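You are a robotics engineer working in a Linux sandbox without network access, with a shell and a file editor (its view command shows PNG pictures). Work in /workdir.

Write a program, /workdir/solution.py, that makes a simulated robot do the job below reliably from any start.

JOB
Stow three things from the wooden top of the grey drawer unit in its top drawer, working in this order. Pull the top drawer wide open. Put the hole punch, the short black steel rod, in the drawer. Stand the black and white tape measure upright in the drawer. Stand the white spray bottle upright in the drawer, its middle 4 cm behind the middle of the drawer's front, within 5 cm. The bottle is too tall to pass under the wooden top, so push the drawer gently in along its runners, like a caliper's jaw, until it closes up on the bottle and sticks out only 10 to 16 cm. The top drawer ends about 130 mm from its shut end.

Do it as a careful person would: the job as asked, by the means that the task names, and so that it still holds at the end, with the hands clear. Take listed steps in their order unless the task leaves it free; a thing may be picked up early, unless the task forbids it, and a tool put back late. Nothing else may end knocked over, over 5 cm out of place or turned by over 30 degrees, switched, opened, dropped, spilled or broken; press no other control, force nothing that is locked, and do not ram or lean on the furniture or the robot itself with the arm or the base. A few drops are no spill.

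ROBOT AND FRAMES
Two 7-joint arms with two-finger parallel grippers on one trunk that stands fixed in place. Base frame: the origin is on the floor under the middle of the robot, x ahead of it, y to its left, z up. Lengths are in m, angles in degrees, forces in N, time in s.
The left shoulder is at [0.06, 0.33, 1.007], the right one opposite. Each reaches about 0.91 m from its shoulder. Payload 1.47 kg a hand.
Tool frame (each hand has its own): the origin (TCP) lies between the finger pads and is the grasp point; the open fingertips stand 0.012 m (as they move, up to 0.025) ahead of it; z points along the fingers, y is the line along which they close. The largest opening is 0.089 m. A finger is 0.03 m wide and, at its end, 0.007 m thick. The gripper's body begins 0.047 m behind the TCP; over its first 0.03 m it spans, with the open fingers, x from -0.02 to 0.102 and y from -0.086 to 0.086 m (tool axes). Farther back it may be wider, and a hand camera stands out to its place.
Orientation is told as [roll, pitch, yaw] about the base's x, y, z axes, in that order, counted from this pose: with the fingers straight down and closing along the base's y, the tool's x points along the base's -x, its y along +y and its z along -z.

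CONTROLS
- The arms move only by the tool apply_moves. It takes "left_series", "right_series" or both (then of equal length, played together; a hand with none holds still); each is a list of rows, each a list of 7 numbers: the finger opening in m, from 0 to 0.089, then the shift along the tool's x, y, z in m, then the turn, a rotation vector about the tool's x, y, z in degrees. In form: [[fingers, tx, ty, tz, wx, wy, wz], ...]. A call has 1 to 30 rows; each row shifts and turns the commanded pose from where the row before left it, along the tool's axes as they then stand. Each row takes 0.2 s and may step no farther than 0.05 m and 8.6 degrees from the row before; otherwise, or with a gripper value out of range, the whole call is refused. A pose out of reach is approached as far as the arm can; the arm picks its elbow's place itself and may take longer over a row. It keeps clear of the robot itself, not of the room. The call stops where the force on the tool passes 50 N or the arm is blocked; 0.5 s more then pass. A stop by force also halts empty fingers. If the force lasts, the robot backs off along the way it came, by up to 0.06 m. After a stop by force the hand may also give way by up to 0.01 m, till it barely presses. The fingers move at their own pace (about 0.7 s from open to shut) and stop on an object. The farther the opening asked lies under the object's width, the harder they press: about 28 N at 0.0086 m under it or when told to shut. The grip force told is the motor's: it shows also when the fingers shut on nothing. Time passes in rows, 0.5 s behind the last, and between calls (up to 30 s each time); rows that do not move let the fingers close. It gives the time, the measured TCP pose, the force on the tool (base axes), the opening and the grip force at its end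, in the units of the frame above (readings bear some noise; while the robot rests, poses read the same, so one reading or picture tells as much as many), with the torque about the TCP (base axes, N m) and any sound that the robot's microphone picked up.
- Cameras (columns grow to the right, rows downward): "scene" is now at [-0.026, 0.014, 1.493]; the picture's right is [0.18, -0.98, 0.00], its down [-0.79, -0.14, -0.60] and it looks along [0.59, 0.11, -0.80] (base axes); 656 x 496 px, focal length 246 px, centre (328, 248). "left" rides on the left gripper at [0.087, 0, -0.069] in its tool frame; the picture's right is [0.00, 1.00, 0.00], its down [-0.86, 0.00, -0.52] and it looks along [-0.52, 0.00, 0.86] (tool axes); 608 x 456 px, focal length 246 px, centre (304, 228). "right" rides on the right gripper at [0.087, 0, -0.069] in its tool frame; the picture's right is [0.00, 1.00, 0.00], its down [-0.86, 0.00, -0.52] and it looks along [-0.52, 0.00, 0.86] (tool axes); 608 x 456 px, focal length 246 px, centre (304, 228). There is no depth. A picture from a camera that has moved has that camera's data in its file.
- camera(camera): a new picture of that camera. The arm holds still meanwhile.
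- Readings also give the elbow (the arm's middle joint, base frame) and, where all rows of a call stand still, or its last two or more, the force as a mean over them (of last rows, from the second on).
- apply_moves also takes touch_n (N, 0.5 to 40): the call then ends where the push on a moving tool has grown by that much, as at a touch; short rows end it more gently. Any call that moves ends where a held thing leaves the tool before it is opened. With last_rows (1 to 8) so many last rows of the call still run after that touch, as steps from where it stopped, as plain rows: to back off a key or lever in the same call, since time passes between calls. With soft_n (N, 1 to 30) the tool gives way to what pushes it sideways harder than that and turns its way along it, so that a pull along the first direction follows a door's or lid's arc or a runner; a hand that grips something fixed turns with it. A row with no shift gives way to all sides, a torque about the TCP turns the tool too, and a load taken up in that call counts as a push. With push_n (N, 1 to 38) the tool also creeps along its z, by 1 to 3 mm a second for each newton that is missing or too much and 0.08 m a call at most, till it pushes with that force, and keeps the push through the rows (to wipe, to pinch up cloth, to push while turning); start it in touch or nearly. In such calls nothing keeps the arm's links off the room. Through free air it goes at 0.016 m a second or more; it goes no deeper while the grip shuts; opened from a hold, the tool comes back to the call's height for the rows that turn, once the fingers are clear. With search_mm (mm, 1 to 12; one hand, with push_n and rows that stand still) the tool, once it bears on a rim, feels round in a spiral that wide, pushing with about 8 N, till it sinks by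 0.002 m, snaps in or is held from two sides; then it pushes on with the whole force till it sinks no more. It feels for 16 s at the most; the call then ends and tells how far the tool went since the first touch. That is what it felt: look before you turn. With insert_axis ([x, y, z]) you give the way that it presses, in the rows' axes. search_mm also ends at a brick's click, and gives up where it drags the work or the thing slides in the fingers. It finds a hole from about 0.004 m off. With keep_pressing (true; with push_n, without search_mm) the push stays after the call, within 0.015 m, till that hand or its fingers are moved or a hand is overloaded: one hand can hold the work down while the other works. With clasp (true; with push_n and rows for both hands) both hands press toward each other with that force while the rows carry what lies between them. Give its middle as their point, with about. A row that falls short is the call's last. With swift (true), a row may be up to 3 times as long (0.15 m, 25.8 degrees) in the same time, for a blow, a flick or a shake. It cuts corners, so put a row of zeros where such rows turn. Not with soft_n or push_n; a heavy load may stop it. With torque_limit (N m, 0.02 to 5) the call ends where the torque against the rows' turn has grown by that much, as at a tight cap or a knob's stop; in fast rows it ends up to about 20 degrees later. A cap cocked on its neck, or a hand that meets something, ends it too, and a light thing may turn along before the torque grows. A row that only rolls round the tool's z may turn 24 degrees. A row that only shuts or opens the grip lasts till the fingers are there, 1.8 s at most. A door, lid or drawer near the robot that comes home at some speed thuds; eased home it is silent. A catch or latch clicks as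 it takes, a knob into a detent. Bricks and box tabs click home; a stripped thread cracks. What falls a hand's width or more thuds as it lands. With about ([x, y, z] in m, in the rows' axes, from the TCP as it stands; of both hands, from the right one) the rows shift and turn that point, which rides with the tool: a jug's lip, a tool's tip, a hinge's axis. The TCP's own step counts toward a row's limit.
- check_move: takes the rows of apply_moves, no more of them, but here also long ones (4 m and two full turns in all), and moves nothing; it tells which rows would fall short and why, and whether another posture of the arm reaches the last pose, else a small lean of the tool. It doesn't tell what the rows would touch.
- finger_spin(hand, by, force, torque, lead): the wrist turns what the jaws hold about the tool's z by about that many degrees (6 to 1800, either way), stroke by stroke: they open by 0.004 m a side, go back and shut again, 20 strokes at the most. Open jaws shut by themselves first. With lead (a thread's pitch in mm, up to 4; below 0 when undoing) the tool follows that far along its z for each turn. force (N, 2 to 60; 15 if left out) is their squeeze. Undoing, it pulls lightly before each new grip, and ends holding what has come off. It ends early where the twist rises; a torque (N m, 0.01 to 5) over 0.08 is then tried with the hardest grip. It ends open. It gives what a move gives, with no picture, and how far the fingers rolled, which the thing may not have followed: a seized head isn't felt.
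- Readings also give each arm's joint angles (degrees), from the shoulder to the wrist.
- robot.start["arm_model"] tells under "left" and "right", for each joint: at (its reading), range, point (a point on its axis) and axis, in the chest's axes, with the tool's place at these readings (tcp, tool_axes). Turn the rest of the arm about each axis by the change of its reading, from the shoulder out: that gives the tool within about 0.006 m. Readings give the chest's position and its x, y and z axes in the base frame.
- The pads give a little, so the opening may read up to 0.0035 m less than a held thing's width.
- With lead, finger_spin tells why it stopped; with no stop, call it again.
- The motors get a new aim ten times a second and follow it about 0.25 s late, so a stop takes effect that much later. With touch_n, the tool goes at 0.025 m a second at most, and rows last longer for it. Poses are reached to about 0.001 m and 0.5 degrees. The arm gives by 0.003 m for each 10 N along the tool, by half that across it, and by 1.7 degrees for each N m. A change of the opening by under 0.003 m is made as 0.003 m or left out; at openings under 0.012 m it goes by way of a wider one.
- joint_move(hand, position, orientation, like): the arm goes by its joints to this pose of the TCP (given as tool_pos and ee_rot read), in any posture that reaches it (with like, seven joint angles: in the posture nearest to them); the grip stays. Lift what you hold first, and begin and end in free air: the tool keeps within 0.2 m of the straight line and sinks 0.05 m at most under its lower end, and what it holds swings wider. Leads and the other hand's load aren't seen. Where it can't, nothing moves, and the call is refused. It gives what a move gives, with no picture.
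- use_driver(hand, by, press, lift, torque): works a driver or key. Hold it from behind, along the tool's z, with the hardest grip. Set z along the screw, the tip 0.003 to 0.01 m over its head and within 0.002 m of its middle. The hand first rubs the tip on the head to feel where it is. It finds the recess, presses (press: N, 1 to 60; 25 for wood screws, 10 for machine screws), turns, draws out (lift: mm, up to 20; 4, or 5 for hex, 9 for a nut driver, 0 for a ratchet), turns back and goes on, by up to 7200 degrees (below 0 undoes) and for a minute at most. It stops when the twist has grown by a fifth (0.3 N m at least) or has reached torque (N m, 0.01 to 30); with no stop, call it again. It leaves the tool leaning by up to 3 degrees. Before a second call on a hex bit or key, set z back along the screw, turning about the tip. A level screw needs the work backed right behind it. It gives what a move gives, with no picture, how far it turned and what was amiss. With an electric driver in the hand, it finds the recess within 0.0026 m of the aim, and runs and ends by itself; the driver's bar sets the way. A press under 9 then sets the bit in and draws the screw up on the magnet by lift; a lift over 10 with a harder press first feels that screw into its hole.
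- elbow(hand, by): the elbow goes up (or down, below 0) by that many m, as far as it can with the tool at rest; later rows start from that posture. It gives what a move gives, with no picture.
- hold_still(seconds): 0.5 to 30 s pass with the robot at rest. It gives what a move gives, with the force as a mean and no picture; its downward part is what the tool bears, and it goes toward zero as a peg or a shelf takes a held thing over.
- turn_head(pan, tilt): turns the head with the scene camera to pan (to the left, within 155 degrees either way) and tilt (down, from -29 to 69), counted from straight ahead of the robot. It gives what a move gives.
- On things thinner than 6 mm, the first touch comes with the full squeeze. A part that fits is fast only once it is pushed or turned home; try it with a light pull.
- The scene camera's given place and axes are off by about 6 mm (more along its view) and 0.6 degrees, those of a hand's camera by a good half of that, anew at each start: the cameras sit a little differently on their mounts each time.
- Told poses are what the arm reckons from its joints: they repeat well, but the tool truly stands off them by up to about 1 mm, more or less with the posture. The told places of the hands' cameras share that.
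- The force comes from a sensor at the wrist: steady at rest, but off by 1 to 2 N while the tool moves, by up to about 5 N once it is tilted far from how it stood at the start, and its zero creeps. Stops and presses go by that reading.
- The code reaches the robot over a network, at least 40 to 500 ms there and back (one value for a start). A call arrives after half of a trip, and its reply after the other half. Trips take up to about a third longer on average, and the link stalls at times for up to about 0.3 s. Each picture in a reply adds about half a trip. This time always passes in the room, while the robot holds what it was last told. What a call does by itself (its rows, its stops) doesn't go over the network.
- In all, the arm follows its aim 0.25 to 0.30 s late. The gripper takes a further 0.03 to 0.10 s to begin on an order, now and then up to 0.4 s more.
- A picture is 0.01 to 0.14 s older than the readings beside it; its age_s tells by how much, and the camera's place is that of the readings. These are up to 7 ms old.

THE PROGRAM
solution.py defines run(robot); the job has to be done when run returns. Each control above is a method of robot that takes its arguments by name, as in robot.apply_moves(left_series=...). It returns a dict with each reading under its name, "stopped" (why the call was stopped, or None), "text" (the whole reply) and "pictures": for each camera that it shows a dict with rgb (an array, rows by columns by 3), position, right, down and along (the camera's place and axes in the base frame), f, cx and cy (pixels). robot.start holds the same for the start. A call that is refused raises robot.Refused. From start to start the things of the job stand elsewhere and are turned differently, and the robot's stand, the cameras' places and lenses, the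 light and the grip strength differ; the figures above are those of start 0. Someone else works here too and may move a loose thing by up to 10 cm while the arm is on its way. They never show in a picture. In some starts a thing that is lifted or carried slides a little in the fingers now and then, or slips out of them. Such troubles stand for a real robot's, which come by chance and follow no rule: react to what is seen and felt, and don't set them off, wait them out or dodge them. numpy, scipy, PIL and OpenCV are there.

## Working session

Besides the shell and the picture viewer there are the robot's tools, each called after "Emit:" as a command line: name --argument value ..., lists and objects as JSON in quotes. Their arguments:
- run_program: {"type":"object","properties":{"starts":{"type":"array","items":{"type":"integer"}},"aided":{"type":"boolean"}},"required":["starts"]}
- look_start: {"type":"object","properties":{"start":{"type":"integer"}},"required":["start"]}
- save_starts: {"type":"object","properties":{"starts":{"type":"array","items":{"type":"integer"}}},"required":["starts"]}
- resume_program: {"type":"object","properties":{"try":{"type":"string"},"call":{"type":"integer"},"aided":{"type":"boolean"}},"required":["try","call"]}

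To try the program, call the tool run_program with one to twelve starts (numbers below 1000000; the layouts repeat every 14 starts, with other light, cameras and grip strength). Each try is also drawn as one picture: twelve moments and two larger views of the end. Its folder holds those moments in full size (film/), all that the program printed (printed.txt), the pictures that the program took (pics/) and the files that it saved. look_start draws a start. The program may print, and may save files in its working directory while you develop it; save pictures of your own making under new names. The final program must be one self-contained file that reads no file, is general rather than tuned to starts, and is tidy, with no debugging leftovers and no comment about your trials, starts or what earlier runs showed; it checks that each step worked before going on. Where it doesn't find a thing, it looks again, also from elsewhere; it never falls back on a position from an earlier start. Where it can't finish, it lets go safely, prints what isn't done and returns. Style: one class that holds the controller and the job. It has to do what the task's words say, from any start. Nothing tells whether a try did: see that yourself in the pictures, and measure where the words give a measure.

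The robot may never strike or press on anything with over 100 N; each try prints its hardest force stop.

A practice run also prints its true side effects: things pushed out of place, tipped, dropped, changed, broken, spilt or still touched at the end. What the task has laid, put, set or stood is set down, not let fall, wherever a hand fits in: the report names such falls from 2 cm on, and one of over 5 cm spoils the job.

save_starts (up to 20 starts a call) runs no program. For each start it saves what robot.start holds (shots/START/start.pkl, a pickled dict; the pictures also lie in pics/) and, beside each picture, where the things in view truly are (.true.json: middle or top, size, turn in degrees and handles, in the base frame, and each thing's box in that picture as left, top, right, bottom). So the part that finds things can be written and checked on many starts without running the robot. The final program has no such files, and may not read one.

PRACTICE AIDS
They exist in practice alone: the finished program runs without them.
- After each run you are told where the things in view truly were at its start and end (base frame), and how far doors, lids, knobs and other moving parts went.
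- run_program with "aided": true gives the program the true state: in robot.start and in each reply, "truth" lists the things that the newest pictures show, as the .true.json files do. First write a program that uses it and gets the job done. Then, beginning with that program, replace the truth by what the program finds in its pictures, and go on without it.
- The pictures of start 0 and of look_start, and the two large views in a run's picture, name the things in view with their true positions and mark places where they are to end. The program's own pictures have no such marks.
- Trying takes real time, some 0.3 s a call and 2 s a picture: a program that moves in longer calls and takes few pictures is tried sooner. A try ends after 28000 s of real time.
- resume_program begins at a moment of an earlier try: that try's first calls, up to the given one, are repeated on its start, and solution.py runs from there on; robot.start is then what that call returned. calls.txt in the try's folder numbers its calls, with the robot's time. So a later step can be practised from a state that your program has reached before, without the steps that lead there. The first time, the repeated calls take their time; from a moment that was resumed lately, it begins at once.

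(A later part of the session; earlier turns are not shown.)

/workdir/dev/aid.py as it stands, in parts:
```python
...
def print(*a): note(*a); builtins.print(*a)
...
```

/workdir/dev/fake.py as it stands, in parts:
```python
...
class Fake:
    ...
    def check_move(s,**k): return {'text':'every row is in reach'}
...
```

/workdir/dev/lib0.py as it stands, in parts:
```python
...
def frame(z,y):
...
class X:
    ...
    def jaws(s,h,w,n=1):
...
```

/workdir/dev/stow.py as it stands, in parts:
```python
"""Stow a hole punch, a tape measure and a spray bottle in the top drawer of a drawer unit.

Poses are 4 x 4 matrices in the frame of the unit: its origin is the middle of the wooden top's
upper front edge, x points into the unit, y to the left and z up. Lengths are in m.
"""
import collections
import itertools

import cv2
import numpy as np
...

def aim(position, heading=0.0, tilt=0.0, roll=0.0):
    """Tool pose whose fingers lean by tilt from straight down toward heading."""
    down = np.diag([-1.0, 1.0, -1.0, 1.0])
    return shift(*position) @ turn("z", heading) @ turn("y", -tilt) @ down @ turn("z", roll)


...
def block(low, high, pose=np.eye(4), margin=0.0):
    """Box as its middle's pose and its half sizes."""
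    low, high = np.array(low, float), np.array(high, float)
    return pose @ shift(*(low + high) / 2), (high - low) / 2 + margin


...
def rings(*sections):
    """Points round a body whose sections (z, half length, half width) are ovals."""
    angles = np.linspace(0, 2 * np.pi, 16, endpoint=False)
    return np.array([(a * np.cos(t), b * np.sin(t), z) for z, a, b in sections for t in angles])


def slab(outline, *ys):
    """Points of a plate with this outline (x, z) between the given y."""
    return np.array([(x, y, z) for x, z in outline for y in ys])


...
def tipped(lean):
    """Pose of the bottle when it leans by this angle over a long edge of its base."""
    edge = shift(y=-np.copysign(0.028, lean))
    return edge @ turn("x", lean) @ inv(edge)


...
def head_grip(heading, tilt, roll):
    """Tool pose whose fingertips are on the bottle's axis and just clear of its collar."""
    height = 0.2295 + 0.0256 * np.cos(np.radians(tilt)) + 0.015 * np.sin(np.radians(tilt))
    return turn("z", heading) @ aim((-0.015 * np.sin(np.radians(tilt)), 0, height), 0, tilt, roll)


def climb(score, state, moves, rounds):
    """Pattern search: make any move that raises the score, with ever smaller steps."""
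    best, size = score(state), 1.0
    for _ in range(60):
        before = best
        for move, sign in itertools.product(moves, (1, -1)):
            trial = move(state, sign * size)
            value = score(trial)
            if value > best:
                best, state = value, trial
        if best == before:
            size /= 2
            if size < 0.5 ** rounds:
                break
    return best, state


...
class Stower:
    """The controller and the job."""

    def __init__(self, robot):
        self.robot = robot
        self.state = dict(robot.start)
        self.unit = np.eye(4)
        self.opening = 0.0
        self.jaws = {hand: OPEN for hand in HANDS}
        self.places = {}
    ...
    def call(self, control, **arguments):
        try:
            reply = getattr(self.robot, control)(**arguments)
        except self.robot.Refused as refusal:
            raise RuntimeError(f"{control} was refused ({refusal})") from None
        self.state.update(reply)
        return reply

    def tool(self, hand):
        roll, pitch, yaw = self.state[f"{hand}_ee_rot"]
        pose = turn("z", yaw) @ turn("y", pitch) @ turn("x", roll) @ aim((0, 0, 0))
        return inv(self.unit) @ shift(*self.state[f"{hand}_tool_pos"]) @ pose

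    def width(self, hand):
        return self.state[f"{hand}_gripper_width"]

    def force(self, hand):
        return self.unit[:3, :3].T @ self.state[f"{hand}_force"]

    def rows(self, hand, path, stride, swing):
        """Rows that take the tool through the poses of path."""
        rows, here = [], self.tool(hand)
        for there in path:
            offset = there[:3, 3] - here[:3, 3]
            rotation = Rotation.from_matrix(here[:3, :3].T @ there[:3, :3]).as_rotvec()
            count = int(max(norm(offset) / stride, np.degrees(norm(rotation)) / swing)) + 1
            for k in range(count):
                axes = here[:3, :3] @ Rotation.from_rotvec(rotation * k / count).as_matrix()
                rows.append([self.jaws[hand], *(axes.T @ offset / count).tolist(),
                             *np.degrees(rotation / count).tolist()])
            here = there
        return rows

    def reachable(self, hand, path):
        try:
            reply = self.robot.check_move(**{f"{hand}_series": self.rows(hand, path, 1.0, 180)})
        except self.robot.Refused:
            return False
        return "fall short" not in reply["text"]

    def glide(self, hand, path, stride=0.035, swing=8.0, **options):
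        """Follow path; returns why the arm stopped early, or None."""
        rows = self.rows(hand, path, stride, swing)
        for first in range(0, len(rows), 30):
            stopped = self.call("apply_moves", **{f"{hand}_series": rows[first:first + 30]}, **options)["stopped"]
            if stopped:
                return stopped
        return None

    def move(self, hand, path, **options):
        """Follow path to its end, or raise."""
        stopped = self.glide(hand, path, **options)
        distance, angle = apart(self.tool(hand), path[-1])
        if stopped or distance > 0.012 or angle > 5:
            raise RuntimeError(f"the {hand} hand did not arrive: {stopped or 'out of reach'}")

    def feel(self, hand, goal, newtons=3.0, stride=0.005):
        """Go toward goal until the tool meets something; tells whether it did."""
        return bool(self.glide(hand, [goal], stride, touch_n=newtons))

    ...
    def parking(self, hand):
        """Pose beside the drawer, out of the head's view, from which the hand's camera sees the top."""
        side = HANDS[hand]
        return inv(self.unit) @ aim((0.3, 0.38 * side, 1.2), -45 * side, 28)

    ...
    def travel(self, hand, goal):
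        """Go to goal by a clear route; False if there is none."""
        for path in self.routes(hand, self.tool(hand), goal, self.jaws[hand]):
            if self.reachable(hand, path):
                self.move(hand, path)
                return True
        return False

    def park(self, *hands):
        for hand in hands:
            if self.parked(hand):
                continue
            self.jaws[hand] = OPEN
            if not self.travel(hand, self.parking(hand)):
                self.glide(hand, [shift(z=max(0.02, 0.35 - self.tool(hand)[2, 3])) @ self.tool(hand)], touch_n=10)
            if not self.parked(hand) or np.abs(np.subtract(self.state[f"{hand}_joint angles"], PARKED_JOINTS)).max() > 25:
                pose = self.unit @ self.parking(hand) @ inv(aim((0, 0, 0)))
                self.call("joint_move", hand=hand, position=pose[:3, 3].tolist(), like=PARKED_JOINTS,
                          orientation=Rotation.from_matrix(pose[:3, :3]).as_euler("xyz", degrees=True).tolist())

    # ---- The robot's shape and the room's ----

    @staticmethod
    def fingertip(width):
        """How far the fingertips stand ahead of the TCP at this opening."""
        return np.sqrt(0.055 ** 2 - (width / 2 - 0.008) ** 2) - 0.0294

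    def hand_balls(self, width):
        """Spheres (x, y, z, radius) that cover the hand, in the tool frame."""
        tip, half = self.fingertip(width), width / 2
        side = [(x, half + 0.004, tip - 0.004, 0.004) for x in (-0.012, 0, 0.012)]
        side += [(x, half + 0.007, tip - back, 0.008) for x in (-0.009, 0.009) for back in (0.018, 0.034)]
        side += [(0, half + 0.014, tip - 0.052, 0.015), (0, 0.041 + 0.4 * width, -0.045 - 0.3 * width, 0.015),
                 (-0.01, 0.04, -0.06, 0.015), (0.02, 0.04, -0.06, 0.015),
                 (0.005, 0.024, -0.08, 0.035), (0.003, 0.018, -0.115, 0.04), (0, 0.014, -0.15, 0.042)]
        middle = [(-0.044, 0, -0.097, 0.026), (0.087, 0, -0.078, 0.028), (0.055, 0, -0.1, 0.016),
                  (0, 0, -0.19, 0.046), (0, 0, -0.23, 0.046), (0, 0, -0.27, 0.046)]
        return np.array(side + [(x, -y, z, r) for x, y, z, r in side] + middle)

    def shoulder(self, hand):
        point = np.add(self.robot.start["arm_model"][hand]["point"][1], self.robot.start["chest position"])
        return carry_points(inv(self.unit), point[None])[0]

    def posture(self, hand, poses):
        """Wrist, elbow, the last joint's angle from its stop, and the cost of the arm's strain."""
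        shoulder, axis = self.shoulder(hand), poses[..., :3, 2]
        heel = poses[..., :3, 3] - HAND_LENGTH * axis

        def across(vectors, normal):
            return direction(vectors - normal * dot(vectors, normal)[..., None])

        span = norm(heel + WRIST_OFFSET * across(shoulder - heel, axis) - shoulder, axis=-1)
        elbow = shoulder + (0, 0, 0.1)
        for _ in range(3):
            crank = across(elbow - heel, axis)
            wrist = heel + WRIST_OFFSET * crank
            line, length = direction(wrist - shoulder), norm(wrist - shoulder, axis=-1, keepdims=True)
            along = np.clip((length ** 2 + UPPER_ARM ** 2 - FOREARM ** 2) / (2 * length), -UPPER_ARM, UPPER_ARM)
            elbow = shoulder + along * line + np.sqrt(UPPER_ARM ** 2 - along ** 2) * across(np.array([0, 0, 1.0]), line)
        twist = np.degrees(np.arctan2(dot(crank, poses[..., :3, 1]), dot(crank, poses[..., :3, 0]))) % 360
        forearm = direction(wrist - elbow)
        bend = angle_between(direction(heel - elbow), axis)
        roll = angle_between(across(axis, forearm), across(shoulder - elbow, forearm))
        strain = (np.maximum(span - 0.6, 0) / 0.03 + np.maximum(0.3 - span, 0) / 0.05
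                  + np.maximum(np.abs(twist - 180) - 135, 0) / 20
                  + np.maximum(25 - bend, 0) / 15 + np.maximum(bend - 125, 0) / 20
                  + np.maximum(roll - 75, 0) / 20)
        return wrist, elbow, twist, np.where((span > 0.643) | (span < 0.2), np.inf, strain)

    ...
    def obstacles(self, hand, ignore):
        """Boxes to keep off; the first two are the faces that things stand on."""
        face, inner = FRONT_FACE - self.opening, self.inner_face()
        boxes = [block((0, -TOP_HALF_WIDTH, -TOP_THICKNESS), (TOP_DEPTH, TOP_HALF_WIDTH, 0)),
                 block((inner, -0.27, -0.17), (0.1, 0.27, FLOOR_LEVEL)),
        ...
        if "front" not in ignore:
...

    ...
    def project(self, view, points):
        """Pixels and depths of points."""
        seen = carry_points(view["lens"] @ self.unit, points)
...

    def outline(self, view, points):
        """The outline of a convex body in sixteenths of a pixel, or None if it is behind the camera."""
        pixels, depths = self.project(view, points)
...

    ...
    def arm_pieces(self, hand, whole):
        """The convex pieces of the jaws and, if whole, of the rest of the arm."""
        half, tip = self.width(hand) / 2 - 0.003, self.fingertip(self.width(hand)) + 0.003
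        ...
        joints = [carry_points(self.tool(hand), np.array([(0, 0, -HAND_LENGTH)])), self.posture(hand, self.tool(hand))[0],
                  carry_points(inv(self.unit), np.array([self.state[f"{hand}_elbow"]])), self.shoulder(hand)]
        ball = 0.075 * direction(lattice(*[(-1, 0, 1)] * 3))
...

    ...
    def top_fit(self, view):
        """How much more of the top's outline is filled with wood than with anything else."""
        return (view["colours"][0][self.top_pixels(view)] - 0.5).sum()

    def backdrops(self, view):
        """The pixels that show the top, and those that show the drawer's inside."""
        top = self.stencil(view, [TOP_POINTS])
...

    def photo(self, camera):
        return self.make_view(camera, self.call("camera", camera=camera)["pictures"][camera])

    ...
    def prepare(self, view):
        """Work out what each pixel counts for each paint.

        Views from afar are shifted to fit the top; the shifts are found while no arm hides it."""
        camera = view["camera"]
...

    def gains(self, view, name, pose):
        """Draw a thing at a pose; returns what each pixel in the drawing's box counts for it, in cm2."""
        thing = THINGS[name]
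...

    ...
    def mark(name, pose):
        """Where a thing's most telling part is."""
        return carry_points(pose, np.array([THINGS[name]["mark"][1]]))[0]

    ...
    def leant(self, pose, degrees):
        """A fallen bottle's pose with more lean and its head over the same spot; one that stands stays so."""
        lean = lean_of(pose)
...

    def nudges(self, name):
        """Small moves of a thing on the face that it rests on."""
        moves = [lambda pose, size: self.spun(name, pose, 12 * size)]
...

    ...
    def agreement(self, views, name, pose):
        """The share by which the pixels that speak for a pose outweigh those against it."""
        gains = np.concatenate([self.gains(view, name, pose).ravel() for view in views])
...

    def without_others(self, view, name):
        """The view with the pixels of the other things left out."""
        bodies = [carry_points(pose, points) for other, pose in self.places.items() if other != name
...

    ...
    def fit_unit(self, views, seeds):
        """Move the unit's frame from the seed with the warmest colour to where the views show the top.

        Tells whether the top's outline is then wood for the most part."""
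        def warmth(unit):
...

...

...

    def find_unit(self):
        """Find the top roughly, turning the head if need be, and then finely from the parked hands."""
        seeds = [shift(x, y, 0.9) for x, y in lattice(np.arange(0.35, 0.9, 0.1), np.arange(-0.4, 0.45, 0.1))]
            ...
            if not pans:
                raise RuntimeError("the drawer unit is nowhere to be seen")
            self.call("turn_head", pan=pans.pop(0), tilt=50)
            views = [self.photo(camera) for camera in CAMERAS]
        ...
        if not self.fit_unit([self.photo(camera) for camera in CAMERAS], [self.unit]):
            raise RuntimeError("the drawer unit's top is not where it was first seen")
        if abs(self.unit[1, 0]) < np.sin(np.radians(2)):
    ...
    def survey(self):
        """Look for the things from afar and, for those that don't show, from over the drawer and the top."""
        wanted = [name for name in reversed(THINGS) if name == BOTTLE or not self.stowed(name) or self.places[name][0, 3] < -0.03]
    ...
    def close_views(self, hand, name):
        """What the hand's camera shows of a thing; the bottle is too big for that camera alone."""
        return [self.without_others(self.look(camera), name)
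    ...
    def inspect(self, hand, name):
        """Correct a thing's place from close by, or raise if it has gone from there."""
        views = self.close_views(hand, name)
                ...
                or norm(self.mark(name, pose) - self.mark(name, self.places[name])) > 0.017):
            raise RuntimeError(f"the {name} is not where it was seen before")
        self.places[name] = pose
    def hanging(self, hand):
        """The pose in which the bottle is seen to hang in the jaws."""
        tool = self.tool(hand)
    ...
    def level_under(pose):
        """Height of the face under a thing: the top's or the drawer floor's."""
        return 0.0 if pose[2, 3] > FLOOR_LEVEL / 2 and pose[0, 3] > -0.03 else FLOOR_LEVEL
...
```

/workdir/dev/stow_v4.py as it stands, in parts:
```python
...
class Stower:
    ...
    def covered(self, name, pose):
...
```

```bash
cd /workdir/dev; cat > part1.py <<'E'
"""Stow a hole punch, a tape measure and a spray bottle in the top drawer of a drawer unit.

Things are found by drawing simple models of them into the pictures and moving each model till its colours fit.
Moves are planned against boxes and balls that bound the furniture, the things and the arms. After every step
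the robot looks again and takes up the first step that does not hold.

Poses are 4 x 4 matrices in the frame of the unit: its origin is the middle of the wooden top's upper front edge,
x points into the unit, y to the left and z up. Lengths are in m, angles in degrees, forces in N.
"""
import collections
import functools
import itertools

import cv2
import numpy as np
from numpy.linalg import inv, norm
from scipy.spatial.transform import Rotation


# ---- Geometry ----

def shift(x=0.0, y=0.0, z=0.0):
    pose = np.eye(4)
    pose[:3, 3] = x, y, z
    return pose


def turn(axis, degrees):
    i, j = {"x": (1, 2), "y": (2, 0), "z": (0, 1)}[axis]
    pose = np.eye(4)
    pose[i, i] = pose[j, j] = np.cos(np.radians(degrees))
    pose[j, i] = np.sin(np.radians(degrees))
    pose[i, j] = -pose[j, i]
    return pose


def aim(position, heading=0.0, tilt=0.0, roll=0.0):
    """Tool pose whose fingers lean by tilt from straight down toward heading."""
    down = np.diag([-1.0, 1.0, -1.0, 1.0])
    return shift(*position) @ turn("z", heading) @ turn("y", -tilt) @ down @ turn("z", roll)


def carry_points(poses, points):
    return points @ np.swapaxes(poses[..., :3, :3], -1, -2) + poses[..., None, :3, 3]


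def apart(a, b):
    """Distance and angle between poses."""
    cosine = (np.sum(a[..., :3, :3] * b[..., :3, :3], axis=(-1, -2)) - 1) / 2
    return norm(a[..., :3, 3] - b[..., :3, 3], axis=-1), np.degrees(np.arccos(np.clip(cosine, -1, 1)))


def direction(vectors):
    return vectors / np.maximum(norm(vectors, axis=-1, keepdims=True), 1e-9)


def dot(a, b):
    return np.sum(a * b, axis=-1)


def across(vectors, normal):
    """Directions of the vectors' parts that are square to normal."""
    return direction(vectors - normal * dot(vectors, normal)[..., None])


def angle_between(a, b):
    return np.degrees(np.arccos(np.clip(dot(a, b), -1, 1)))


def block(low, high, pose=np.eye(4), margin=0.0):
    """Box as its middle's pose and its half sizes."""
    low, high = np.array(low, float), np.array(high, float)
    return pose @ shift(*(low + high) / 2), (high - low) / 2 + margin


def lattice(*axes):
    return np.array(list(itertools.product(*axes)), float)


def rings(*sections):
    """Points round a body whose sections (z, half length, half width) are ovals."""
    angles = np.linspace(0, 2 * np.pi, 16, endpoint=False)
    return np.array([(a * np.cos(t), b * np.sin(t), z) for z, a, b in sections for t in angles])


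def slab(outline, *ys):
    """Points of a plate with this outline (x, z) between the given y."""
    return np.array([(x, y, z) for x, z in outline for y in ys])


def arc(radius, height, degrees):
    return [(radius * np.cos(t), height + radius * np.sin(t)) for t in np.radians(np.arange(0, degrees + 1, 20))]


def ramp(values, low, high):
    return np.clip((values - low) / (high - low), 0, 1)


def square(radius):
    return np.ones((2 * int(radius) + 1,) * 2, np.uint8)


def first(entry):
    return entry[0]


def climb(score, state, moves, rounds):
    """Pattern search: make any move that raises the score, with ever smaller steps."""
    best, size = score(state), 1.0
    for _ in range(60):
        before = best
        for move, sign in itertools.product(moves, (1, -1)):
            trial = move(state, sign * size)
            value = score(trial)
            if value > best:
                best, state = value, trial
        if best == before:
            size /= 2
            if size < 0.5 ** rounds:
                break
    return best, state


# ---- The robot and the drawer unit ----

HANDS = {"left": 1, "right": -1}
CAMERAS = (*HANDS, "scene")
OPEN = 0.088
UPPER_ARM, FOREARM, WRIST_OFFSET, HAND_LENGTH = 0.298, 0.351, 0.076, 0.247
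STAND_EDGE = 0.16
PARKED_JOINTS = [0, -50, -16, 123, 12, 93, 122]

TOP_HEIGHT, TOP_DEPTH, TOP_HALF_WIDTH, TOP_THICKNESS = 0.9, 0.598, 0.308, 0.021
FRONT_FACE, FRONT_THICKNESS, FRONT_TOP = 0.028, 0.032, -0.029
HANDLE_LEVEL, FLOOR_LEVEL, WALL_TOP, INNER_HALF_WIDTH = -0.0955, -0.135, -0.058, 0.257
TOP_POINTS = lattice(np.linspace(0, TOP_DEPTH, 12), np.linspace(-1, 1, 12) * TOP_HALF_WIDTH, (-TOP_THICKNESS, 0))
WORK_DEPTH = 0.4

BOTTLE_SETBACK, LIFT, TRIES = 0.04, 0.025, 10
YAWS = range(0, 360, 15)


# ---- The things ----

PUNCH, TAPE, BOTTLE = "hole punch", "tape measure", "spray bottle"

# What a pixel counts for a part's paint, by what lies behind the part and by what the pixel shows: wood, white,
# black, orange, and a thin dark streak. The margin round a thing is bare, unlike that round a shadow.
BLANK, WHITE, BLACK, ORANGE, PRINTED, MARGIN, STREAK, STREAK_MARGIN = range(8)
EVIDENCE = {
    "room": {WHITE: (-0.5, 0, -0.3, -0.5, 0), ORANGE: (-1, -1, -1, 3, 0)},
    "top": {WHITE: (-1, 1, 0.3, 0, 0), BLACK: (-1, 0.4, 1, -1, 0), ORANGE: (-1, -1, -1, 3, 0),
            PRINTED: (-0.3, 1, 0.7, 1, 0), MARGIN: (0, -0.4, -0.4, 0, 0),
            STREAK: (-0.2, 0.3, 0, -1, 1.2), STREAK_MARGIN: (0, -0.2, -0.2, 0, -0.5)},
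    "drawer": {WHITE: (-0.5, 0, -0.3, 0, 0), BLACK: (-1, -0.7, 1, -1, 0), ORANGE: (0, -1, -1, 3, 0),
               PRINTED: (0.6, 0, 0, 1, 0), MARGIN: (0, 0, -0.5, 0, 0),
               STREAK: (-1, -0.2, -0.2, -1, 1.2), STREAK_MARGIN: (0, 0, 0, 0, -0.5)},
}


def make_grip(pose, width, gap, cost, skew=0):
    """A way to take a thing: the tool's pose on it, its width there and the opening that goes over it.

    A thing that is taken askew turns to the jaws as they shut."""
    return {"pose": turn("z", skew) @ pose, "width": width, "gap": gap, "cost": cost, "skew": skew}


def on_head(heading, tilt, roll):
    """Tool pose whose fingertips are on the bottle's axis and just clear of its collar."""
    sine, cosine = np.sin(np.radians(tilt)), np.cos(np.radians(tilt))
    return turn("z", heading) @ aim((-0.015 * sine, 0, 0.2295 + 0.0256 * cosine + 0.015 * sine), 0, tilt, roll)


def tipped(lean):
    """Pose of the bottle when it leans by this angle over a long edge of its base."""
    edge = shift(y=-np.copysign(0.028, lean))
    return edge @ turn("x", lean) @ inv(edge)


def lean_of(pose):
    return np.degrees(np.arctan2(pose[2, 1], pose[2, 2]))


ROD = rings((-0.047, 0.6, 0.6), (-0.03, 1, 1), (0.047, 1, 1))[:, ::-1]
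CASE = slab(arc(0.035, -0.0015, 180) + [(-0.035, -0.0335), (0.035, -0.0335)], -0.014, 0.014)
ROD_MIDDLE, CASE_MIDDLE = (0, 0, 0.006), (0, 0, 0.0335)

# A thing's frame lies in the middle of its underside, x along its length. "boxes" and "balls" bound it. "rests"
# are the ways it can stand or lie. "parts" and "margin" are painted convex bodies, and "mark" is the paint, middle
# and radius of its most telling part. "least" is the score that it needs from afar and from close by.
THINGS = {
    PUNCH: {
        "boxes": [((-0.048, -0.008, 0), (0.048, 0.008, 0.015))],
        "balls": [(x, 0, 0.008, 0.008) for x in np.linspace(-0.042, 0.042, 7)],
        "grips": [make_grip(aim(ROD_MIDDLE, heading, tilt, roll), 0.012, 0.042, tilt / 25 + abs(skew) / 10, skew)
                  for heading in (0, 180) for skew in (0, -20, 20)
                  for tilt in range(0, 41, 10) for roll in (0, 180) if tilt or not heading],
        "rests": [np.eye(4)],
        "parts": [(STREAK, ROD * (1, 0.005, 0.005) + ROD_MIDDLE)],
        "margin": [(STREAK_MARGIN, lattice((-0.065, 0.065), (-0.024, 0.024), (0,)) + ROD_MIDDLE),
                   (BLANK, ROD * (1.1, 0.011, 0.011) + ROD_MIDDLE)],
        "mark": (STREAK, ROD_MIDDLE, 0.006),
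        "least": (12, 2.5),
    },
    TAPE: {
        "boxes": [((-0.036, -0.016, 0), (0.036, 0.016, 0.067))],
        "balls": [(x, 0, z, 0.017) for x in (-0.022, 0, 0.022) for z in (0.017, 0.05)],
        "grips": [
            *(make_grip(aim((0, 0, height), heading + side, tilt, roll), width, gap, cost + tilt / 60)
              for heading, height, width, gap, cost in ((0, 0.035, 0.032, 0.077, 0), (90, 0.03, 0.072, OPEN, 1.5))
              for side in (0, 180) for tilt in range(0, 181, 10) for roll in (0, 180) if tilt or not side),
            *(make_grip(shift(*CASE_MIDDLE) @ turn("x", side) @ aim((0, 0, 0), heading, tilt, roll), 0.067, OPEN,
                        2 + tilt / 60)
              for side in (90, -90) for heading in (0, 180) for tilt in (0, 20, 40) for roll in (0, 180))],
        "rests": [np.eye(4), *(shift(z=0.016) @ turn("x", side) @ inv(shift(*CASE_MIDDLE)) for side in (90, -90))],
        "parts": [(BLACK, CASE + CASE_MIDDLE),
                  *((WHITE, slab(arc(0.025, 0.033, 340), y)) for y in (-0.016, 0.016)),
                  *((PRINTED, slab(arc(0.019, 0.033, 340), y)) for y in (-0.017, 0.017)),
                  (WHITE, slab([(0.014, 0.066), (0.022, 0.066), (0.029, 0.058), (0.026, 0.054)], -0.007, 0.007))],
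        "margin": [(MARGIN, CASE * (1.5, 2, 1.5) + CASE_MIDDLE), (BLANK, CASE * (1.15, 1.3, 1.15) + CASE_MIDDLE)],
        "mark": (BLACK, CASE_MIDDLE, 0.02),
        "least": (30, 5),
    },
    BOTTLE: {
        "boxes": [((-0.055, -0.032, 0), (0.055, 0.032, 0.13)), ((-0.04, -0.027, 0.13), (0.04, 0.027, 0.195)),
                  ((-0.062, -0.019, 0.195), (0.044, 0.019, 0.272))],
        "balls": [*((x, 0, z, 0.029) for x in (-0.025, 0.025) for z in (0.029, 0.07, 0.11)),
                  (0, 0, 0.16, 0.025), (0, 0, 0.2, 0.02), (-0.04, 0, 0.21, 0.012),
                  *((x, 0, 0.25, 0.02) for x in (-0.042, -0.01, 0.024))],
        "grips": [
            *(make_grip(on_head(heading, tilt, roll), 0.027, 0.072, tilt / 45 + abs(skew) / 12, skew)
              for heading in (0, 180) for skew in (0, -20, 20)
              for tilt in range(0, 81, 10) for roll in (0, 180) if tilt or heading),
            *(make_grip(aim((0, 0, 0.19), 180 + side, tilt, roll) @ shift(z=-0.008), 0.031, 0.076, 4 + abs(side) / 50)
              for side in (0, -25, 25, -50, 50) for tilt in (65, 80, 90) for roll in (0, 180))],
        "rests": [np.eye(4), *(tipped(side * lean) for lean in (90, 82, 75, 67, 58, 47, 30) for side in (1, -1))],
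        "parts": [(PRINTED, rings((0.002, 0.051, 0.028), (0.1, 0.052, 0.029))),
                  (WHITE, rings((0.1, 0.052, 0.029), (0.135, 0.038, 0.023))),
                  (WHITE, rings((0.135, 0.038, 0.023), (0.172, 0.014, 0.013))),
                  (WHITE, rings((0.172, 0.013, 0.013), (0.205, 0.013, 0.013))),
                  (ORANGE, rings((0.205, 0.0155, 0.0155), (0.225, 0.0155, 0.0155))),
                  (ORANGE, rings((0.225, 0.01, 0.01), (0.236, 0.01, 0.01))),
                  (WHITE, slab([(-0.044, 0.242), (-0.044, 0.268), (0.03, 0.269), (0.04, 0.24), (0, 0.236)],
                               -0.013, 0.013)),
                  (ORANGE, lattice((-0.058, -0.044), (-0.009, 0.009), (0.246, 0.264))),
                  (ORANGE, slab([(-0.046, 0.198), (-0.041, 0.198), (-0.028, 0.24), (-0.04, 0.242)], -0.006, 0.006))],
        "margin": [],
        "mark": (ORANGE, (0, 0, 0.22), 0.012),
        "least": (45, 8),
    },
}


class Stower:
    """The controller and the job."""

    def __init__(self, robot):
        self.robot = robot
        self.state = dict(robot.start)
        self.jaws = {hand: OPEN for hand in HANDS}
        self.unit, self.unit_touched = np.eye(4), False
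        self.opening, self.ajar = 0.0, False
        self.places, self.set_down = {}, set()
        self.held, self.tare = None, 0.0
        self.tries, self.misses = collections.Counter(), collections.defaultdict(list)
        self.wood_tones = {camera: (0.22, -0.38) for camera in CAMERAS}
        self.offsets = {camera: np.zeros(2) for camera in CAMERAS}

    # ---- Moving the arms ----

    def call(self, control, **arguments):
        try:
            reply = getattr(self.robot, control)(**arguments)
        except self.robot.Refused as refusal:
            raise RuntimeError(f"{control} was refused ({refusal})") from None
        self.state.update(reply)
        return reply

    def tool(self, hand):
        roll, pitch, yaw = self.state[f"{hand}_ee_rot"]
        pose = turn("z", yaw) @ turn("y", pitch) @ turn("x", roll) @ aim((0, 0, 0))
        return inv(self.unit) @ shift(*self.state[f"{hand}_tool_pos"]) @ pose

    def width(self, hand):
        return self.state[f"{hand}_gripper_width"]

    def weight(self, hand):
        return -self.state[f"{hand}_force"][2]

    def rows(self, hand, path, stride, swing):
        """Rows that take the tool through the poses of path."""
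        rows, here = [], self.tool(hand)
        for there in path:
            offset = there[:3, 3] - here[:3, 3]
            rotation = Rotation.from_matrix(here[:3, :3].T @ there[:3, :3]).as_rotvec()
            count = int(max(norm(offset) / stride, np.degrees(norm(rotation)) / swing)) + 1
            for k in range(count):
                axes = here[:3, :3] @ Rotation.from_rotvec(rotation * k / count).as_matrix()
                rows.append([self.jaws[hand], *(axes.T @ offset / count).tolist(),
                             *np.degrees(rotation / count).tolist()])
            here = there
        return rows

    def reachable(self, hand, path):
        try:
            reply = self.robot.check_move(**{f"{hand}_series": self.rows(hand, path, 1.0, 180)})
        except self.robot.Refused:
            return False
        return "fall short" not in reply["text"]

    def glide(self, hand, path, stride=0.035, swing=8.0, **options):
        """Follow path; returns why the arm stopped early, or None."""
        rows = self.rows(hand, path, stride, swing)
        for begin in range(0, len(rows), 30):
            stopped = self.call("apply_moves", **{f"{hand}_series": rows[begin:begin + 30]}, **options)["stopped"]
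            if stopped:
                return stopped
        return None

    def move(self, hand, path, **options):
        """Follow path to its end, or raise."""
        stopped = self.glide(hand, path, **options)
        distance, angle = apart(self.tool(hand), path[-1])
        if stopped or distance > 0.012 or angle > 5:
            raise RuntimeError(f"the {hand} hand did not arrive: {(stopped or 'out of reach').split(';')[0]}")

    def feel(self, hand, goal, newtons=3.0):
        """Go toward goal until the tool meets something; tells whether it did."""
        return bool(self.glide(hand, [goal], 0.005, touch_n=newtons))

    def set_jaws(self, hand, width, **options):
        self.jaws[hand] = float(width)
        self.call("apply_moves", **{f"{hand}_series": [[self.jaws[hand], 0, 0, 0, 0, 0, 0]] * 2}, **options)
        return self.width(hand)

    def travel(self, hand, goal):
        """Go to goal by a clear route; False if there is none."""
        for path in self.routes(hand, self.tool(hand), goal, self.jaws[hand]):
            if self.reachable(hand, path):
                self.move(hand, path)
                return True
        return False

    def parking(self, hand):
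        """Pose beside the drawer, out of the head's view, from which the hand's camera sees the top."""
        side = HANDS[hand]
        return inv(self.unit) @ aim((0.3, 0.38 * side, 1.2), -45 * side, 28)

    def parked(self, hand):
        distance, angle = apart(self.tool(hand), self.parking(hand))
        return distance < 0.02 and angle < 8

    def park(self, but=None):
        """Park the hands, except the one named, each in its usual posture."""
        for hand in HANDS:
            if hand == but or self.parked(hand):
                continue
            self.jaws[hand] = OPEN
            if not self.travel(hand, self.parking(hand)):
                self.feel(hand, shift(z=max(0.02, 0.35 - self.tool(hand)[2, 3])) @ self.tool(hand), 10)
            twisted = np.abs(np.subtract(self.state[f"{hand}_joint angles"], PARKED_JOINTS)).max() > 25
            if twisted or not self.parked(hand):
                pose = self.unit @ self.parking(hand) @ inv(aim((0, 0, 0)))
                self.call("joint_move", hand=hand, position=pose[:3, 3].tolist(), like=PARKED_JOINTS,
                          orientation=Rotation.from_matrix(pose[:3, :3]).as_euler("xyz", degrees=True).tolist())

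    # ---- The robot's shape and the room's ----

    @staticmethod
    def fingertip(width):
        """How far the fingertips stand ahead of the TCP at this opening."""
        return np.sqrt(0.055 ** 2 - (width / 2 - 0.008) ** 2) - 0.0294

    def hand_balls(self, width):
        """Spheres (x, y, z, radius) that cover the hand, in the tool frame."""
        tip, half = self.fingertip(width), width / 2
        side = [(x, half + 0.004, tip - 0.004, 0.004) for x in (-0.012, 0, 0.012)]
        side += [(x, half + 0.007, tip - back, 0.008) for x in (-0.009, 0.009) for back in (0.018, 0.034)]
        side += [(0, half + 0.014, tip - 0.052, 0.015), (0, 0.041 + 0.4 * width, -0.045 - 0.3 * width, 0.015),
                 (-0.01, 0.04, -0.06, 0.015), (0.02, 0.04, -0.06, 0.015),
                 (0.005, 0.024, -0.08, 0.035), (0.003, 0.018, -0.115, 0.04), (0, 0.014, -0.15, 0.042)]
        middle = [(-0.044, 0, -0.097, 0.026), (0.087, 0, -0.078, 0.028), (0.055, 0, -0.1, 0.016),
                  (0, 0, -0.19, 0.046), (0, 0, -0.23, 0.046), (0, 0, -0.27, 0.046)]
        return np.array(side + [(x, -y, z, r) for x, y, z, r in side] + middle)

    def from_base(self, point):
        return carry_points(inv(self.unit), np.array([point]))[0]

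    def shoulder(self, hand):
        start = self.robot.start
        return self.from_base(np.add(start["arm_model"][hand]["point"][1], start["chest position"]))

    def posture(self, hand, poses):
        """Wrist, elbow, the last joint's angle from its stop, and the cost of the arm's strain."""
        shoulder, axis = self.shoulder(hand), poses[..., :3, 2]
        heel = poses[..., :3, 3] - HAND_LENGTH * axis
        span = norm(heel + WRIST_OFFSET * across(shoulder - heel, axis) - shoulder, axis=-1)
        elbow = shoulder + (0, 0, 0.1)
        for _ in range(3):
            crank = across(elbow - heel, axis)
            wrist = heel + WRIST_OFFSET * crank
            line, length = direction(wrist - shoulder), norm(wrist - shoulder, axis=-1, keepdims=True)
            along = np.clip((length ** 2 + UPPER_ARM ** 2 - FOREARM ** 2) / (2 * length), -UPPER_ARM, UPPER_ARM)
            elbow = shoulder + along * line + np.sqrt(UPPER_ARM ** 2 - along ** 2) * across(np.eye(3)[2], line)
        twist = np.degrees(np.arctan2(dot(crank, poses[..., :3, 1]), dot(crank, poses[..., :3, 0]))) % 360
        forearm = direction(wrist - elbow)
        bend = angle_between(direction(heel - elbow), axis)
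        roll = angle_between(across(axis, forearm), across(shoulder - elbow, forearm))
        strain = (np.maximum(span - 0.6, 0) / 0.03 + np.maximum(0.3 - span, 0) / 0.05
                  + np.maximum(np.abs(twist - 180) - 135, 0) / 20
                  + np.maximum(25 - bend, 0) / 15 + np.maximum(bend - 125, 0) / 20
                  + np.maximum(roll - 75, 0) / 20)
        return wrist, elbow, twist, np.where((span > 0.643) | (span < 0.2), np.inf, strain)

    def inner_face(self):
        return FRONT_FACE + FRONT_THICKNESS - self.opening

    def obstacles(self, hand, ignore):
        """Boxes to keep off; the first two are the faces that things stand on."""
        face, inner = FRONT_FACE - self.opening, self.inner_face()
        top = block((0, -TOP_HALF_WIDTH, -TOP_THICKNESS), (TOP_DEPTH, TOP_HALF_WIDTH, 0))
        floor = block((inner, -0.27, -0.17), (0.1, 0.27, FLOOR_LEVEL))
        sides = [block((inner, y - 0.012, -0.17), (0.1, y + 0.012, WALL_TOP + 0.005))
                 for y in (-INNER_HALF_WIDTH - 0.01, INNER_HALF_WIDTH + 0.01)]
        body = block((FRONT_FACE, -0.29, -TOP_HEIGHT), (TOP_DEPTH, 0.29, -TOP_THICKNESS))
        shelves = block((0.12, -2, -TOP_HEIGHT), (1, -0.37, 1.5))
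        walls = [block((TOP_DEPTH, -2, -TOP_HEIGHT), (1, 2, 1.5)), block((-2, 0.74, -TOP_HEIGHT), (1, 2, 1.5))]
        other_hand = block((-0.07, -0.07, -0.32), (0.11, 0.07, 0.02), self.tool("left" if hand == "right" else "right"))
        boxes = [top, floor, *sides, body, shelves, *walls, other_hand]
        if "front" not in ignore:
            boxes += [block((face, -0.3, -0.175), (inner, 0.3, FRONT_TOP)),
                      block((face - 0.028, -0.05, HANDLE_LEVEL - 0.02), (face, 0.05, HANDLE_LEVEL + 0.02))]
        if "back" not in ignore:
            boxes.append(block((WORK_DEPTH, -TOP_HALF_WIDTH, 0), (TOP_DEPTH, TOP_HALF_WIDTH, 0.065)))
        for name, pose in self.places.items():
            if name not in ignore:
                boxes += [block(low, high, pose, 0.003) for low, high in THINGS[name]["boxes"]]
        return boxes

    def clearance(self, hand, poses, width, ignore=(), load=None):
        """Least gaps of arm, hand and load to the standing faces and to all else; the arm's twist and strain."""
        balls = self.hand_balls(width)
        if load:
            name, in_hand = load
            cover = np.array(THINGS[name]["balls"])
            balls = np.vstack([balls, np.column_stack([carry_points(in_hand, cover[:, :3]), cover[:, 3]])])
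        wrist, elbow, twist, strain = self.posture(hand, poses)
        shares = np.linspace(0, 1, 6)
        forearm = wrist[..., None, :] + shares[:, None] * (elbow - wrist)[..., None, :]
        points = np.float32(np.concatenate([carry_points(poses, balls[:, :3]), forearm], axis=-2))
        radii = np.concatenate([balls[:, 3], 0.055 + 0.035 * shares])
        gaps = []
        for pose, half in self.obstacles(hand, ignore):
            beyond = np.abs((points - np.float32(pose[:3, 3])) @ np.float32(pose[:3, :3])) - np.float32(half)
            x, y, z = np.moveaxis(np.maximum(beyond, 0), -1, 0)
            gaps.append((np.sqrt(x * x + y * y + z * z) - radii).min(axis=-1))
        return np.min(gaps[:2], axis=0), np.min(gaps[2:], axis=0), twist, strain

    def pose_cost(self, hand, poses, width, ignore=(), load=None):
        ground, other, _, strain = self.clearance(hand, np.array(poses), width, ignore, load)
        return np.where((ground < -0.003) | (other < 0.001), np.inf, strain + np.maximum(0.03 - other, 0) / 0.012)

E
cat > part2.py <<'E'
    # ---- Pictures ----

    def project(self, view, points):
        """Pixels and depths of points."""
        seen = carry_points(view["lens"] @ self.unit, points)
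        return seen[..., :2] / np.maximum(seen[..., 2:], 0.02) + view["offset"], seen[..., 2]

    def outline(self, view, points):
        """The outline of a convex body in sixteenths of a pixel, or None if it is behind the camera."""
        pixels, depths = self.project(view, points)
        ahead = depths > 0.02
        return cv2.convexHull(np.int32(16 * pixels[ahead]))[:, 0] if ahead.sum() > 2 else None

    def stencil(self, view, bodies, grow=0):
        """The pixels that show these convex bodies."""
        mask = np.zeros(view["tones"].shape[1:], np.uint8)
        for points in bodies:
            outline = self.outline(view, points)
            if outline is not None:
                cv2.fillConvexPoly(mask, outline, 1, shift=4)
        return cv2.dilate(mask, square(grow)) > 0

    def arm_pieces(self, hand, whole):
        """The convex pieces of the jaws and, if whole, of the rest of the arm."""
        tool, half, tip = self.tool(hand), self.width(hand) / 2 - 0.003, self.fingertip(self.width(hand)) + 0.003
        pad = [(half, tip), (half + 0.014, tip), (half + 0.027, tip - 0.04), (half, tip - 0.04)]
        links = [(half, tip - 0.035), (half + 0.034, tip - 0.035), (half + 0.045, -0.055), (0.004, -0.055)]
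        pieces = [np.array([(x, side * y, z) for x in (-0.02, 0.02) for y, z in piece])
                  for piece in (pad, links) for side in (-1, 1)]
        pieces.append(lattice((-0.03, 0.036), (-0.1, 0.1), (-0.08, -0.047)))
        if not whole:
            return [carry_points(tool, piece) for piece in pieces]
        pieces += [rings((-0.06, 0.045, 0.062), (-0.29, 0.05, 0.05)),
                   lattice((0.03, 0.115), (-0.026, 0.026), (-0.11, -0.055))]
        joints = [tool[:3, 3] - HAND_LENGTH * tool[:3, 2], self.posture(hand, tool)[0],
                  self.from_base(self.state[f"{hand}_elbow"]), self.shoulder(hand)]
        ball = 0.075 * direction(lattice(*[(-1, 0, 1)] * 3))
        return ([carry_points(tool, piece) for piece in pieces]
                + [np.vstack([one + ball, other + ball]) for one, other in zip(joints, joints[1:])])

    def make_view(self, camera, picture):
        """A picture as the tones of its pixels (red, blue, brightness), its projection and what the arms hide."""
        axes = np.array([picture[key] for key in ("right", "down", "along")])
        optics = np.array([[picture["f"], 0, picture["cx"] - 0.5], [0, picture["f"], picture["cy"] - 0.5], [0, 0, 1]])
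        lens = np.vstack([optics @ np.column_stack([axes, -axes @ picture["position"]]), (0, 0, 0, 1)])
        red, green, blue = np.moveaxis(np.log(cv2.GaussianBlur(np.float32(picture["rgb"]), (0, 0), 0.6) + 8), -1, 0)
        view = {"camera": camera, "lens": lens, "offset": np.zeros(2), "f": picture["f"],
                "eye": self.from_base(picture["position"]),
                "tones": np.array([red - green, blue - green, np.maximum(red, green)])}
        view["hidden"] = self.stencil(view, [piece for hand in HANDS if hand == camera or not self.parked(hand)
                                             for piece in self.arm_pieces(hand, hand != camera)])
        return view

    def photo(self, camera):
        return self.make_view(camera, self.call("camera", camera=camera)["pictures"][camera])

    def backdrops(self, view):
        """The pixels that show the top, and those that show the drawer's inside."""
        top = self.stencil(view, [TOP_POINTS])
        mouth = lattice(np.linspace(self.inner_face(), 0.1, 12), np.linspace(-1, 1, 12) * INNER_HALF_WIDTH,
                        [min(WALL_TOP, view["eye"][2] - 0.05)])
        return top, self.stencil(view, [mouth]) & ~top

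    def sort_colours(self, view):
        """Share each pixel among wood, white, black and orange, going by the wood's own tone, and find streaks."""
        (red, blue, light), (top, drawer) = view["tones"], self.backdrops(view)
        wooden, floor = top & ~view["hidden"] & (red - blue > 0.36) & (red > 0.05) & (red < 0.42), drawer & ~view["hidden"]
        if wooden.sum() > 500:
            self.wood_tones[view["camera"]] = np.median(red[wooden]), np.median(blue[wooden])
        wood_red, wood_blue = self.wood_tones[view["camera"]]
        dark = np.where(drawer, np.median(light[floor]) - 0.05 if floor.any() else 0,
                        np.median(light[wooden] if wooden.sum() > 500 else light)) - light
        grey = ramp(wood_red - red + blue - wood_blue, 0.15, 0.35)
        black = np.maximum(grey * ramp(dark, 0.3, 0.7), ramp(dark, 0.6, 1.0))
        orange = ramp(red - wood_red, 0.12, 0.3) * (1 - black)
        white = grey * (1 - black - orange)
        sizes = [0.011 * view["f"] / max(view["eye"][2] - level, 0.06) for level in (FLOOR_LEVEL, 0)]
        filled = [cv2.morphologyEx(light, cv2.MORPH_CLOSE, square(size)) for size in sizes]
        streak = ramp(np.where(drawer, *filled) - light, 0.15, 0.5) * np.minimum(0.5 + black + 2 * white, 1)
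        view["colours"] = np.float32([1 - white - black - orange, white, black, orange, streak]) * ~view["hidden"]

    def prepare(self, view):
        """Work out what each pixel counts for each paint.

        Views from afar are shifted to fit the top; the shifts are found while no arm hides it."""
        camera = view["camera"]
        self.sort_colours(view)
        if all(map(self.parked, HANDS)):
            moves = [lambda offset, size, axis=axis: offset + 2 * size * axis for axis in np.eye(2)]
            self.offsets[camera] = climb(lambda offset: self.top_fit({**view, "offset": offset}), np.zeros(2), moves, 2)[1]
        if camera not in HANDS or self.parked(camera):
            view["offset"] = self.offsets[camera]
        top, view["drawer"] = self.backdrops(view)
        view["gains"] = np.zeros((8, *top.shape), np.float32)
        for backdrop, pixels in (("room", ~top & ~view["drawer"]), ("top", top), ("drawer", view["drawer"])):
            for paint, weights in EVIDENCE[backdrop].items():
                view["gains"][paint] += np.tensordot(np.float32(weights), view["colours"], 1) * pixels
        return view

    def look(self, camera):
        return self.prepare(self.photo(camera))

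    # ---- Finding the unit ----

    def top_pixels(self, view):
        return self.stencil(view, [TOP_POINTS]) & ~view["hidden"]

    def top_fit(self, view):
        """How much more of the top's outline is filled with wood than with anything else."""
        return (view["colours"][0][self.top_pixels(view)] - 0.5).sum()

    def fit_unit(self, views, seeds):
        """Move the unit's frame from the seed with the warmest colour to where the views show the top.

        Tells whether the top's outline is then wood for the most part."""
        def warmth(unit):
            self.unit = unit
            tones = np.hstack([view["tones"][:2, self.top_pixels(view)] for view in views])
            return np.minimum(tones[0] - tones[1], 0.7).sum() / (tones.shape[1] + 3000)

        def score(unit):
            self.unit = unit
            return sum(self.top_fit(view) for view in views)

        moves = [lambda unit, size, axis=axis: shift(*0.02 * size * np.array(axis)) @ unit
                 for axis in ((1, 0, 0), (0, 1, 0), (0, 0, 1), (1, 0, -1), (2, 0, -1))]
        moves.append(lambda unit, size: unit @ turn("z", 3 * size))
        self.unit = max(seeds, key=warmth)
        for rounds in (1, 4):
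            for view in views:
                self.sort_colours(view)
            best, self.unit = climb(score, self.unit, moves, rounds)
        area = sum(self.top_pixels(view).sum() for view in views)
        return best > 0.15 * area > 0 and abs(self.unit[2, 3] - TOP_HEIGHT) < 0.15

    def find_unit(self):
        """Find the top roughly, turning the head if need be, and then finely from the parked hands."""
        seeds = [shift(x, y, TOP_HEIGHT) for x, y in lattice(np.arange(0.35, 0.9, 0.1), np.arange(-0.4, 0.45, 0.1))]
        pans = [0, 35, -35]
        while not self.fit_unit([self.photo(camera) for camera in CAMERAS], seeds):
            if not pans:
                raise RuntimeError("the drawer unit is nowhere to be seen")
            self.call("turn_head", pan=pans.pop(0), tilt=50)
        self.park()
        if not self.fit_unit([self.photo(camera) for camera in CAMERAS], [self.unit]):
            raise RuntimeError("the drawer unit's top is not where it was first seen")
        if abs(self.unit[1, 0]) < np.sin(np.radians(2)):
            self.unit = shift(*self.unit[:3, 3])

    # ---- Finding the things ----

    @staticmethod
    def level_under(pose):
        """Height of the face under a thing: the top's or the drawer floor's."""
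        return 0.0 if pose[2, 3] > FLOOR_LEVEL / 2 and pose[0, 3] > -0.03 else FLOOR_LEVEL

    def in_drawer(self, pose):
        return self.level_under(pose) == FLOOR_LEVEL

    @staticmethod
    def mark(name, pose):
        """Where a thing's most telling part is."""
        return carry_points(pose, np.array([THINGS[name]["mark"][1]]))[0]

    def gains(self, view, name, pose):
        """Draw a thing at a pose; returns what each pixel in the drawing's box counts for it, in cm2."""
        margin, parts = ([(paint, carry_points(pose, points)) for paint, points in THINGS[name][key]]
                         for key in ("margin", "parts"))
        parts.sort(key=lambda part: -norm(part[1].mean(axis=0) - view["eye"]))
        drawn = [(paint, self.outline(view, points)) for paint, points in margin + parts]
        drawn = [(paint, outline) for paint, outline in drawn if outline is not None]
        if not drawn:
            return np.zeros(1)
        corners = np.vstack([outline for _, outline in drawn]) // 16
        (left, top), (right, bottom) = np.maximum([corners.min(axis=0), corners.max(axis=0) + 2], 0)
        gains = view["gains"][:, top:bottom, left:right]
        if not gains.size:
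            return np.zeros(1)
        paints = np.zeros(gains.shape[1:], np.uint8)
        for paint, outline in drawn:
            cv2.fillConvexPoly(paints, np.int32(outline - (16 * left, 16 * top)), paint, shift=4)
        if name != BOTTLE and self.in_drawer(pose):
            paints *= view["drawer"][top:bottom, left:right]
        return np.take_along_axis(gains, paints[None], 0) * (100 * norm(pose[:3, 3] - view["eye"]) / view["f"]) ** 2

    def support(self, views, name, pose):
        """How well the views bear a pose out. One that speaks against it counts half: the thing may be covered."""
        x, y, _ = carry_points(pose, THINGS[name]["parts"][0][1]).T
        if self.in_drawer(pose):
            fits = (x.min() > self.inner_face() - 0.008 and np.abs(y).max() < INNER_HALF_WIDTH + 0.004
                    and x.mean() < (0 if name == TAPE else 0.03))
        else:
            fits = x.mean() < WORK_DEPTH and abs(y.mean()) < TOP_HALF_WIDTH
        if not fits:
            return -np.inf
        sums = np.array([self.gains(view, name, pose).sum() for view in views])
        return np.maximum(sums, 0.5 * sums).sum()

    def agreement(self, views, name, pose):
        """The share by which the pixels that speak for a pose outweigh those against it."""
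        gains = np.concatenate([self.gains(view, name, pose).ravel() for view in views])
        return gains.sum() / (np.abs(gains).sum() + 1)

    def hints(self, views, name, rest, level):
        """Votes and rough poses, resting thus on a face, at which the views agree on a thing's most telling paint."""
        (paint, _, radius), mark, cell = THINGS[name]["mark"], self.mark(name, rest), 0.004
        near, far, side = (self.inner_face() - cell, 0.07, INNER_HALF_WIDTH) if level else (0, WORK_DEPTH, TOP_HALF_WIDTH)
        grid = np.stack(np.meshgrid(np.arange(near, far, cell), np.arange(-side, side, cell), [level]), -1)[:, :, 0]
        votes = np.zeros(grid.shape[:2], np.float32)
        for view in views:
            pixels, depths = self.project(view, grid + (0, 0, mark[2]))
            gains = view["gains"][paint].clip(0, 1) * (view["drawer"] if level and name != BOTTLE else 1)
            plan = (depths > 0.05) * cv2.remap(gains, np.float32(pixels), None, cv2.INTER_LINEAR)
            votes += cv2.morphologyEx(plan, cv2.MORPH_CLOSE, square(radius / cell))
        votes = np.subtract(*(cv2.GaussianBlur(votes ** 2, (0, 0), size * radius / cell) for size in (1, 2)))
        peaks = (votes == cv2.dilate(votes, square(4))) & (votes > 0.03)
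        return [(vote, shift(*spot - mark * (1, 1, 0)) @ rest) for vote, spot in zip(votes[peaks], grid[peaks])]

    def guesses(self, views, name):
        """The best of some poses round the best hints, both for a thing that stands and for one that has fallen."""
        found, rests, score = [], THINGS[name]["rests"], functools.partial(self.support, views, name)
        for group, count in ((rests[:1], 3), (rests[1:], 8)):
            hints = [hint for rest in group for level in (0.0, FLOOR_LEVEL)
                     for hint in self.hints(views, name, rest, level)]
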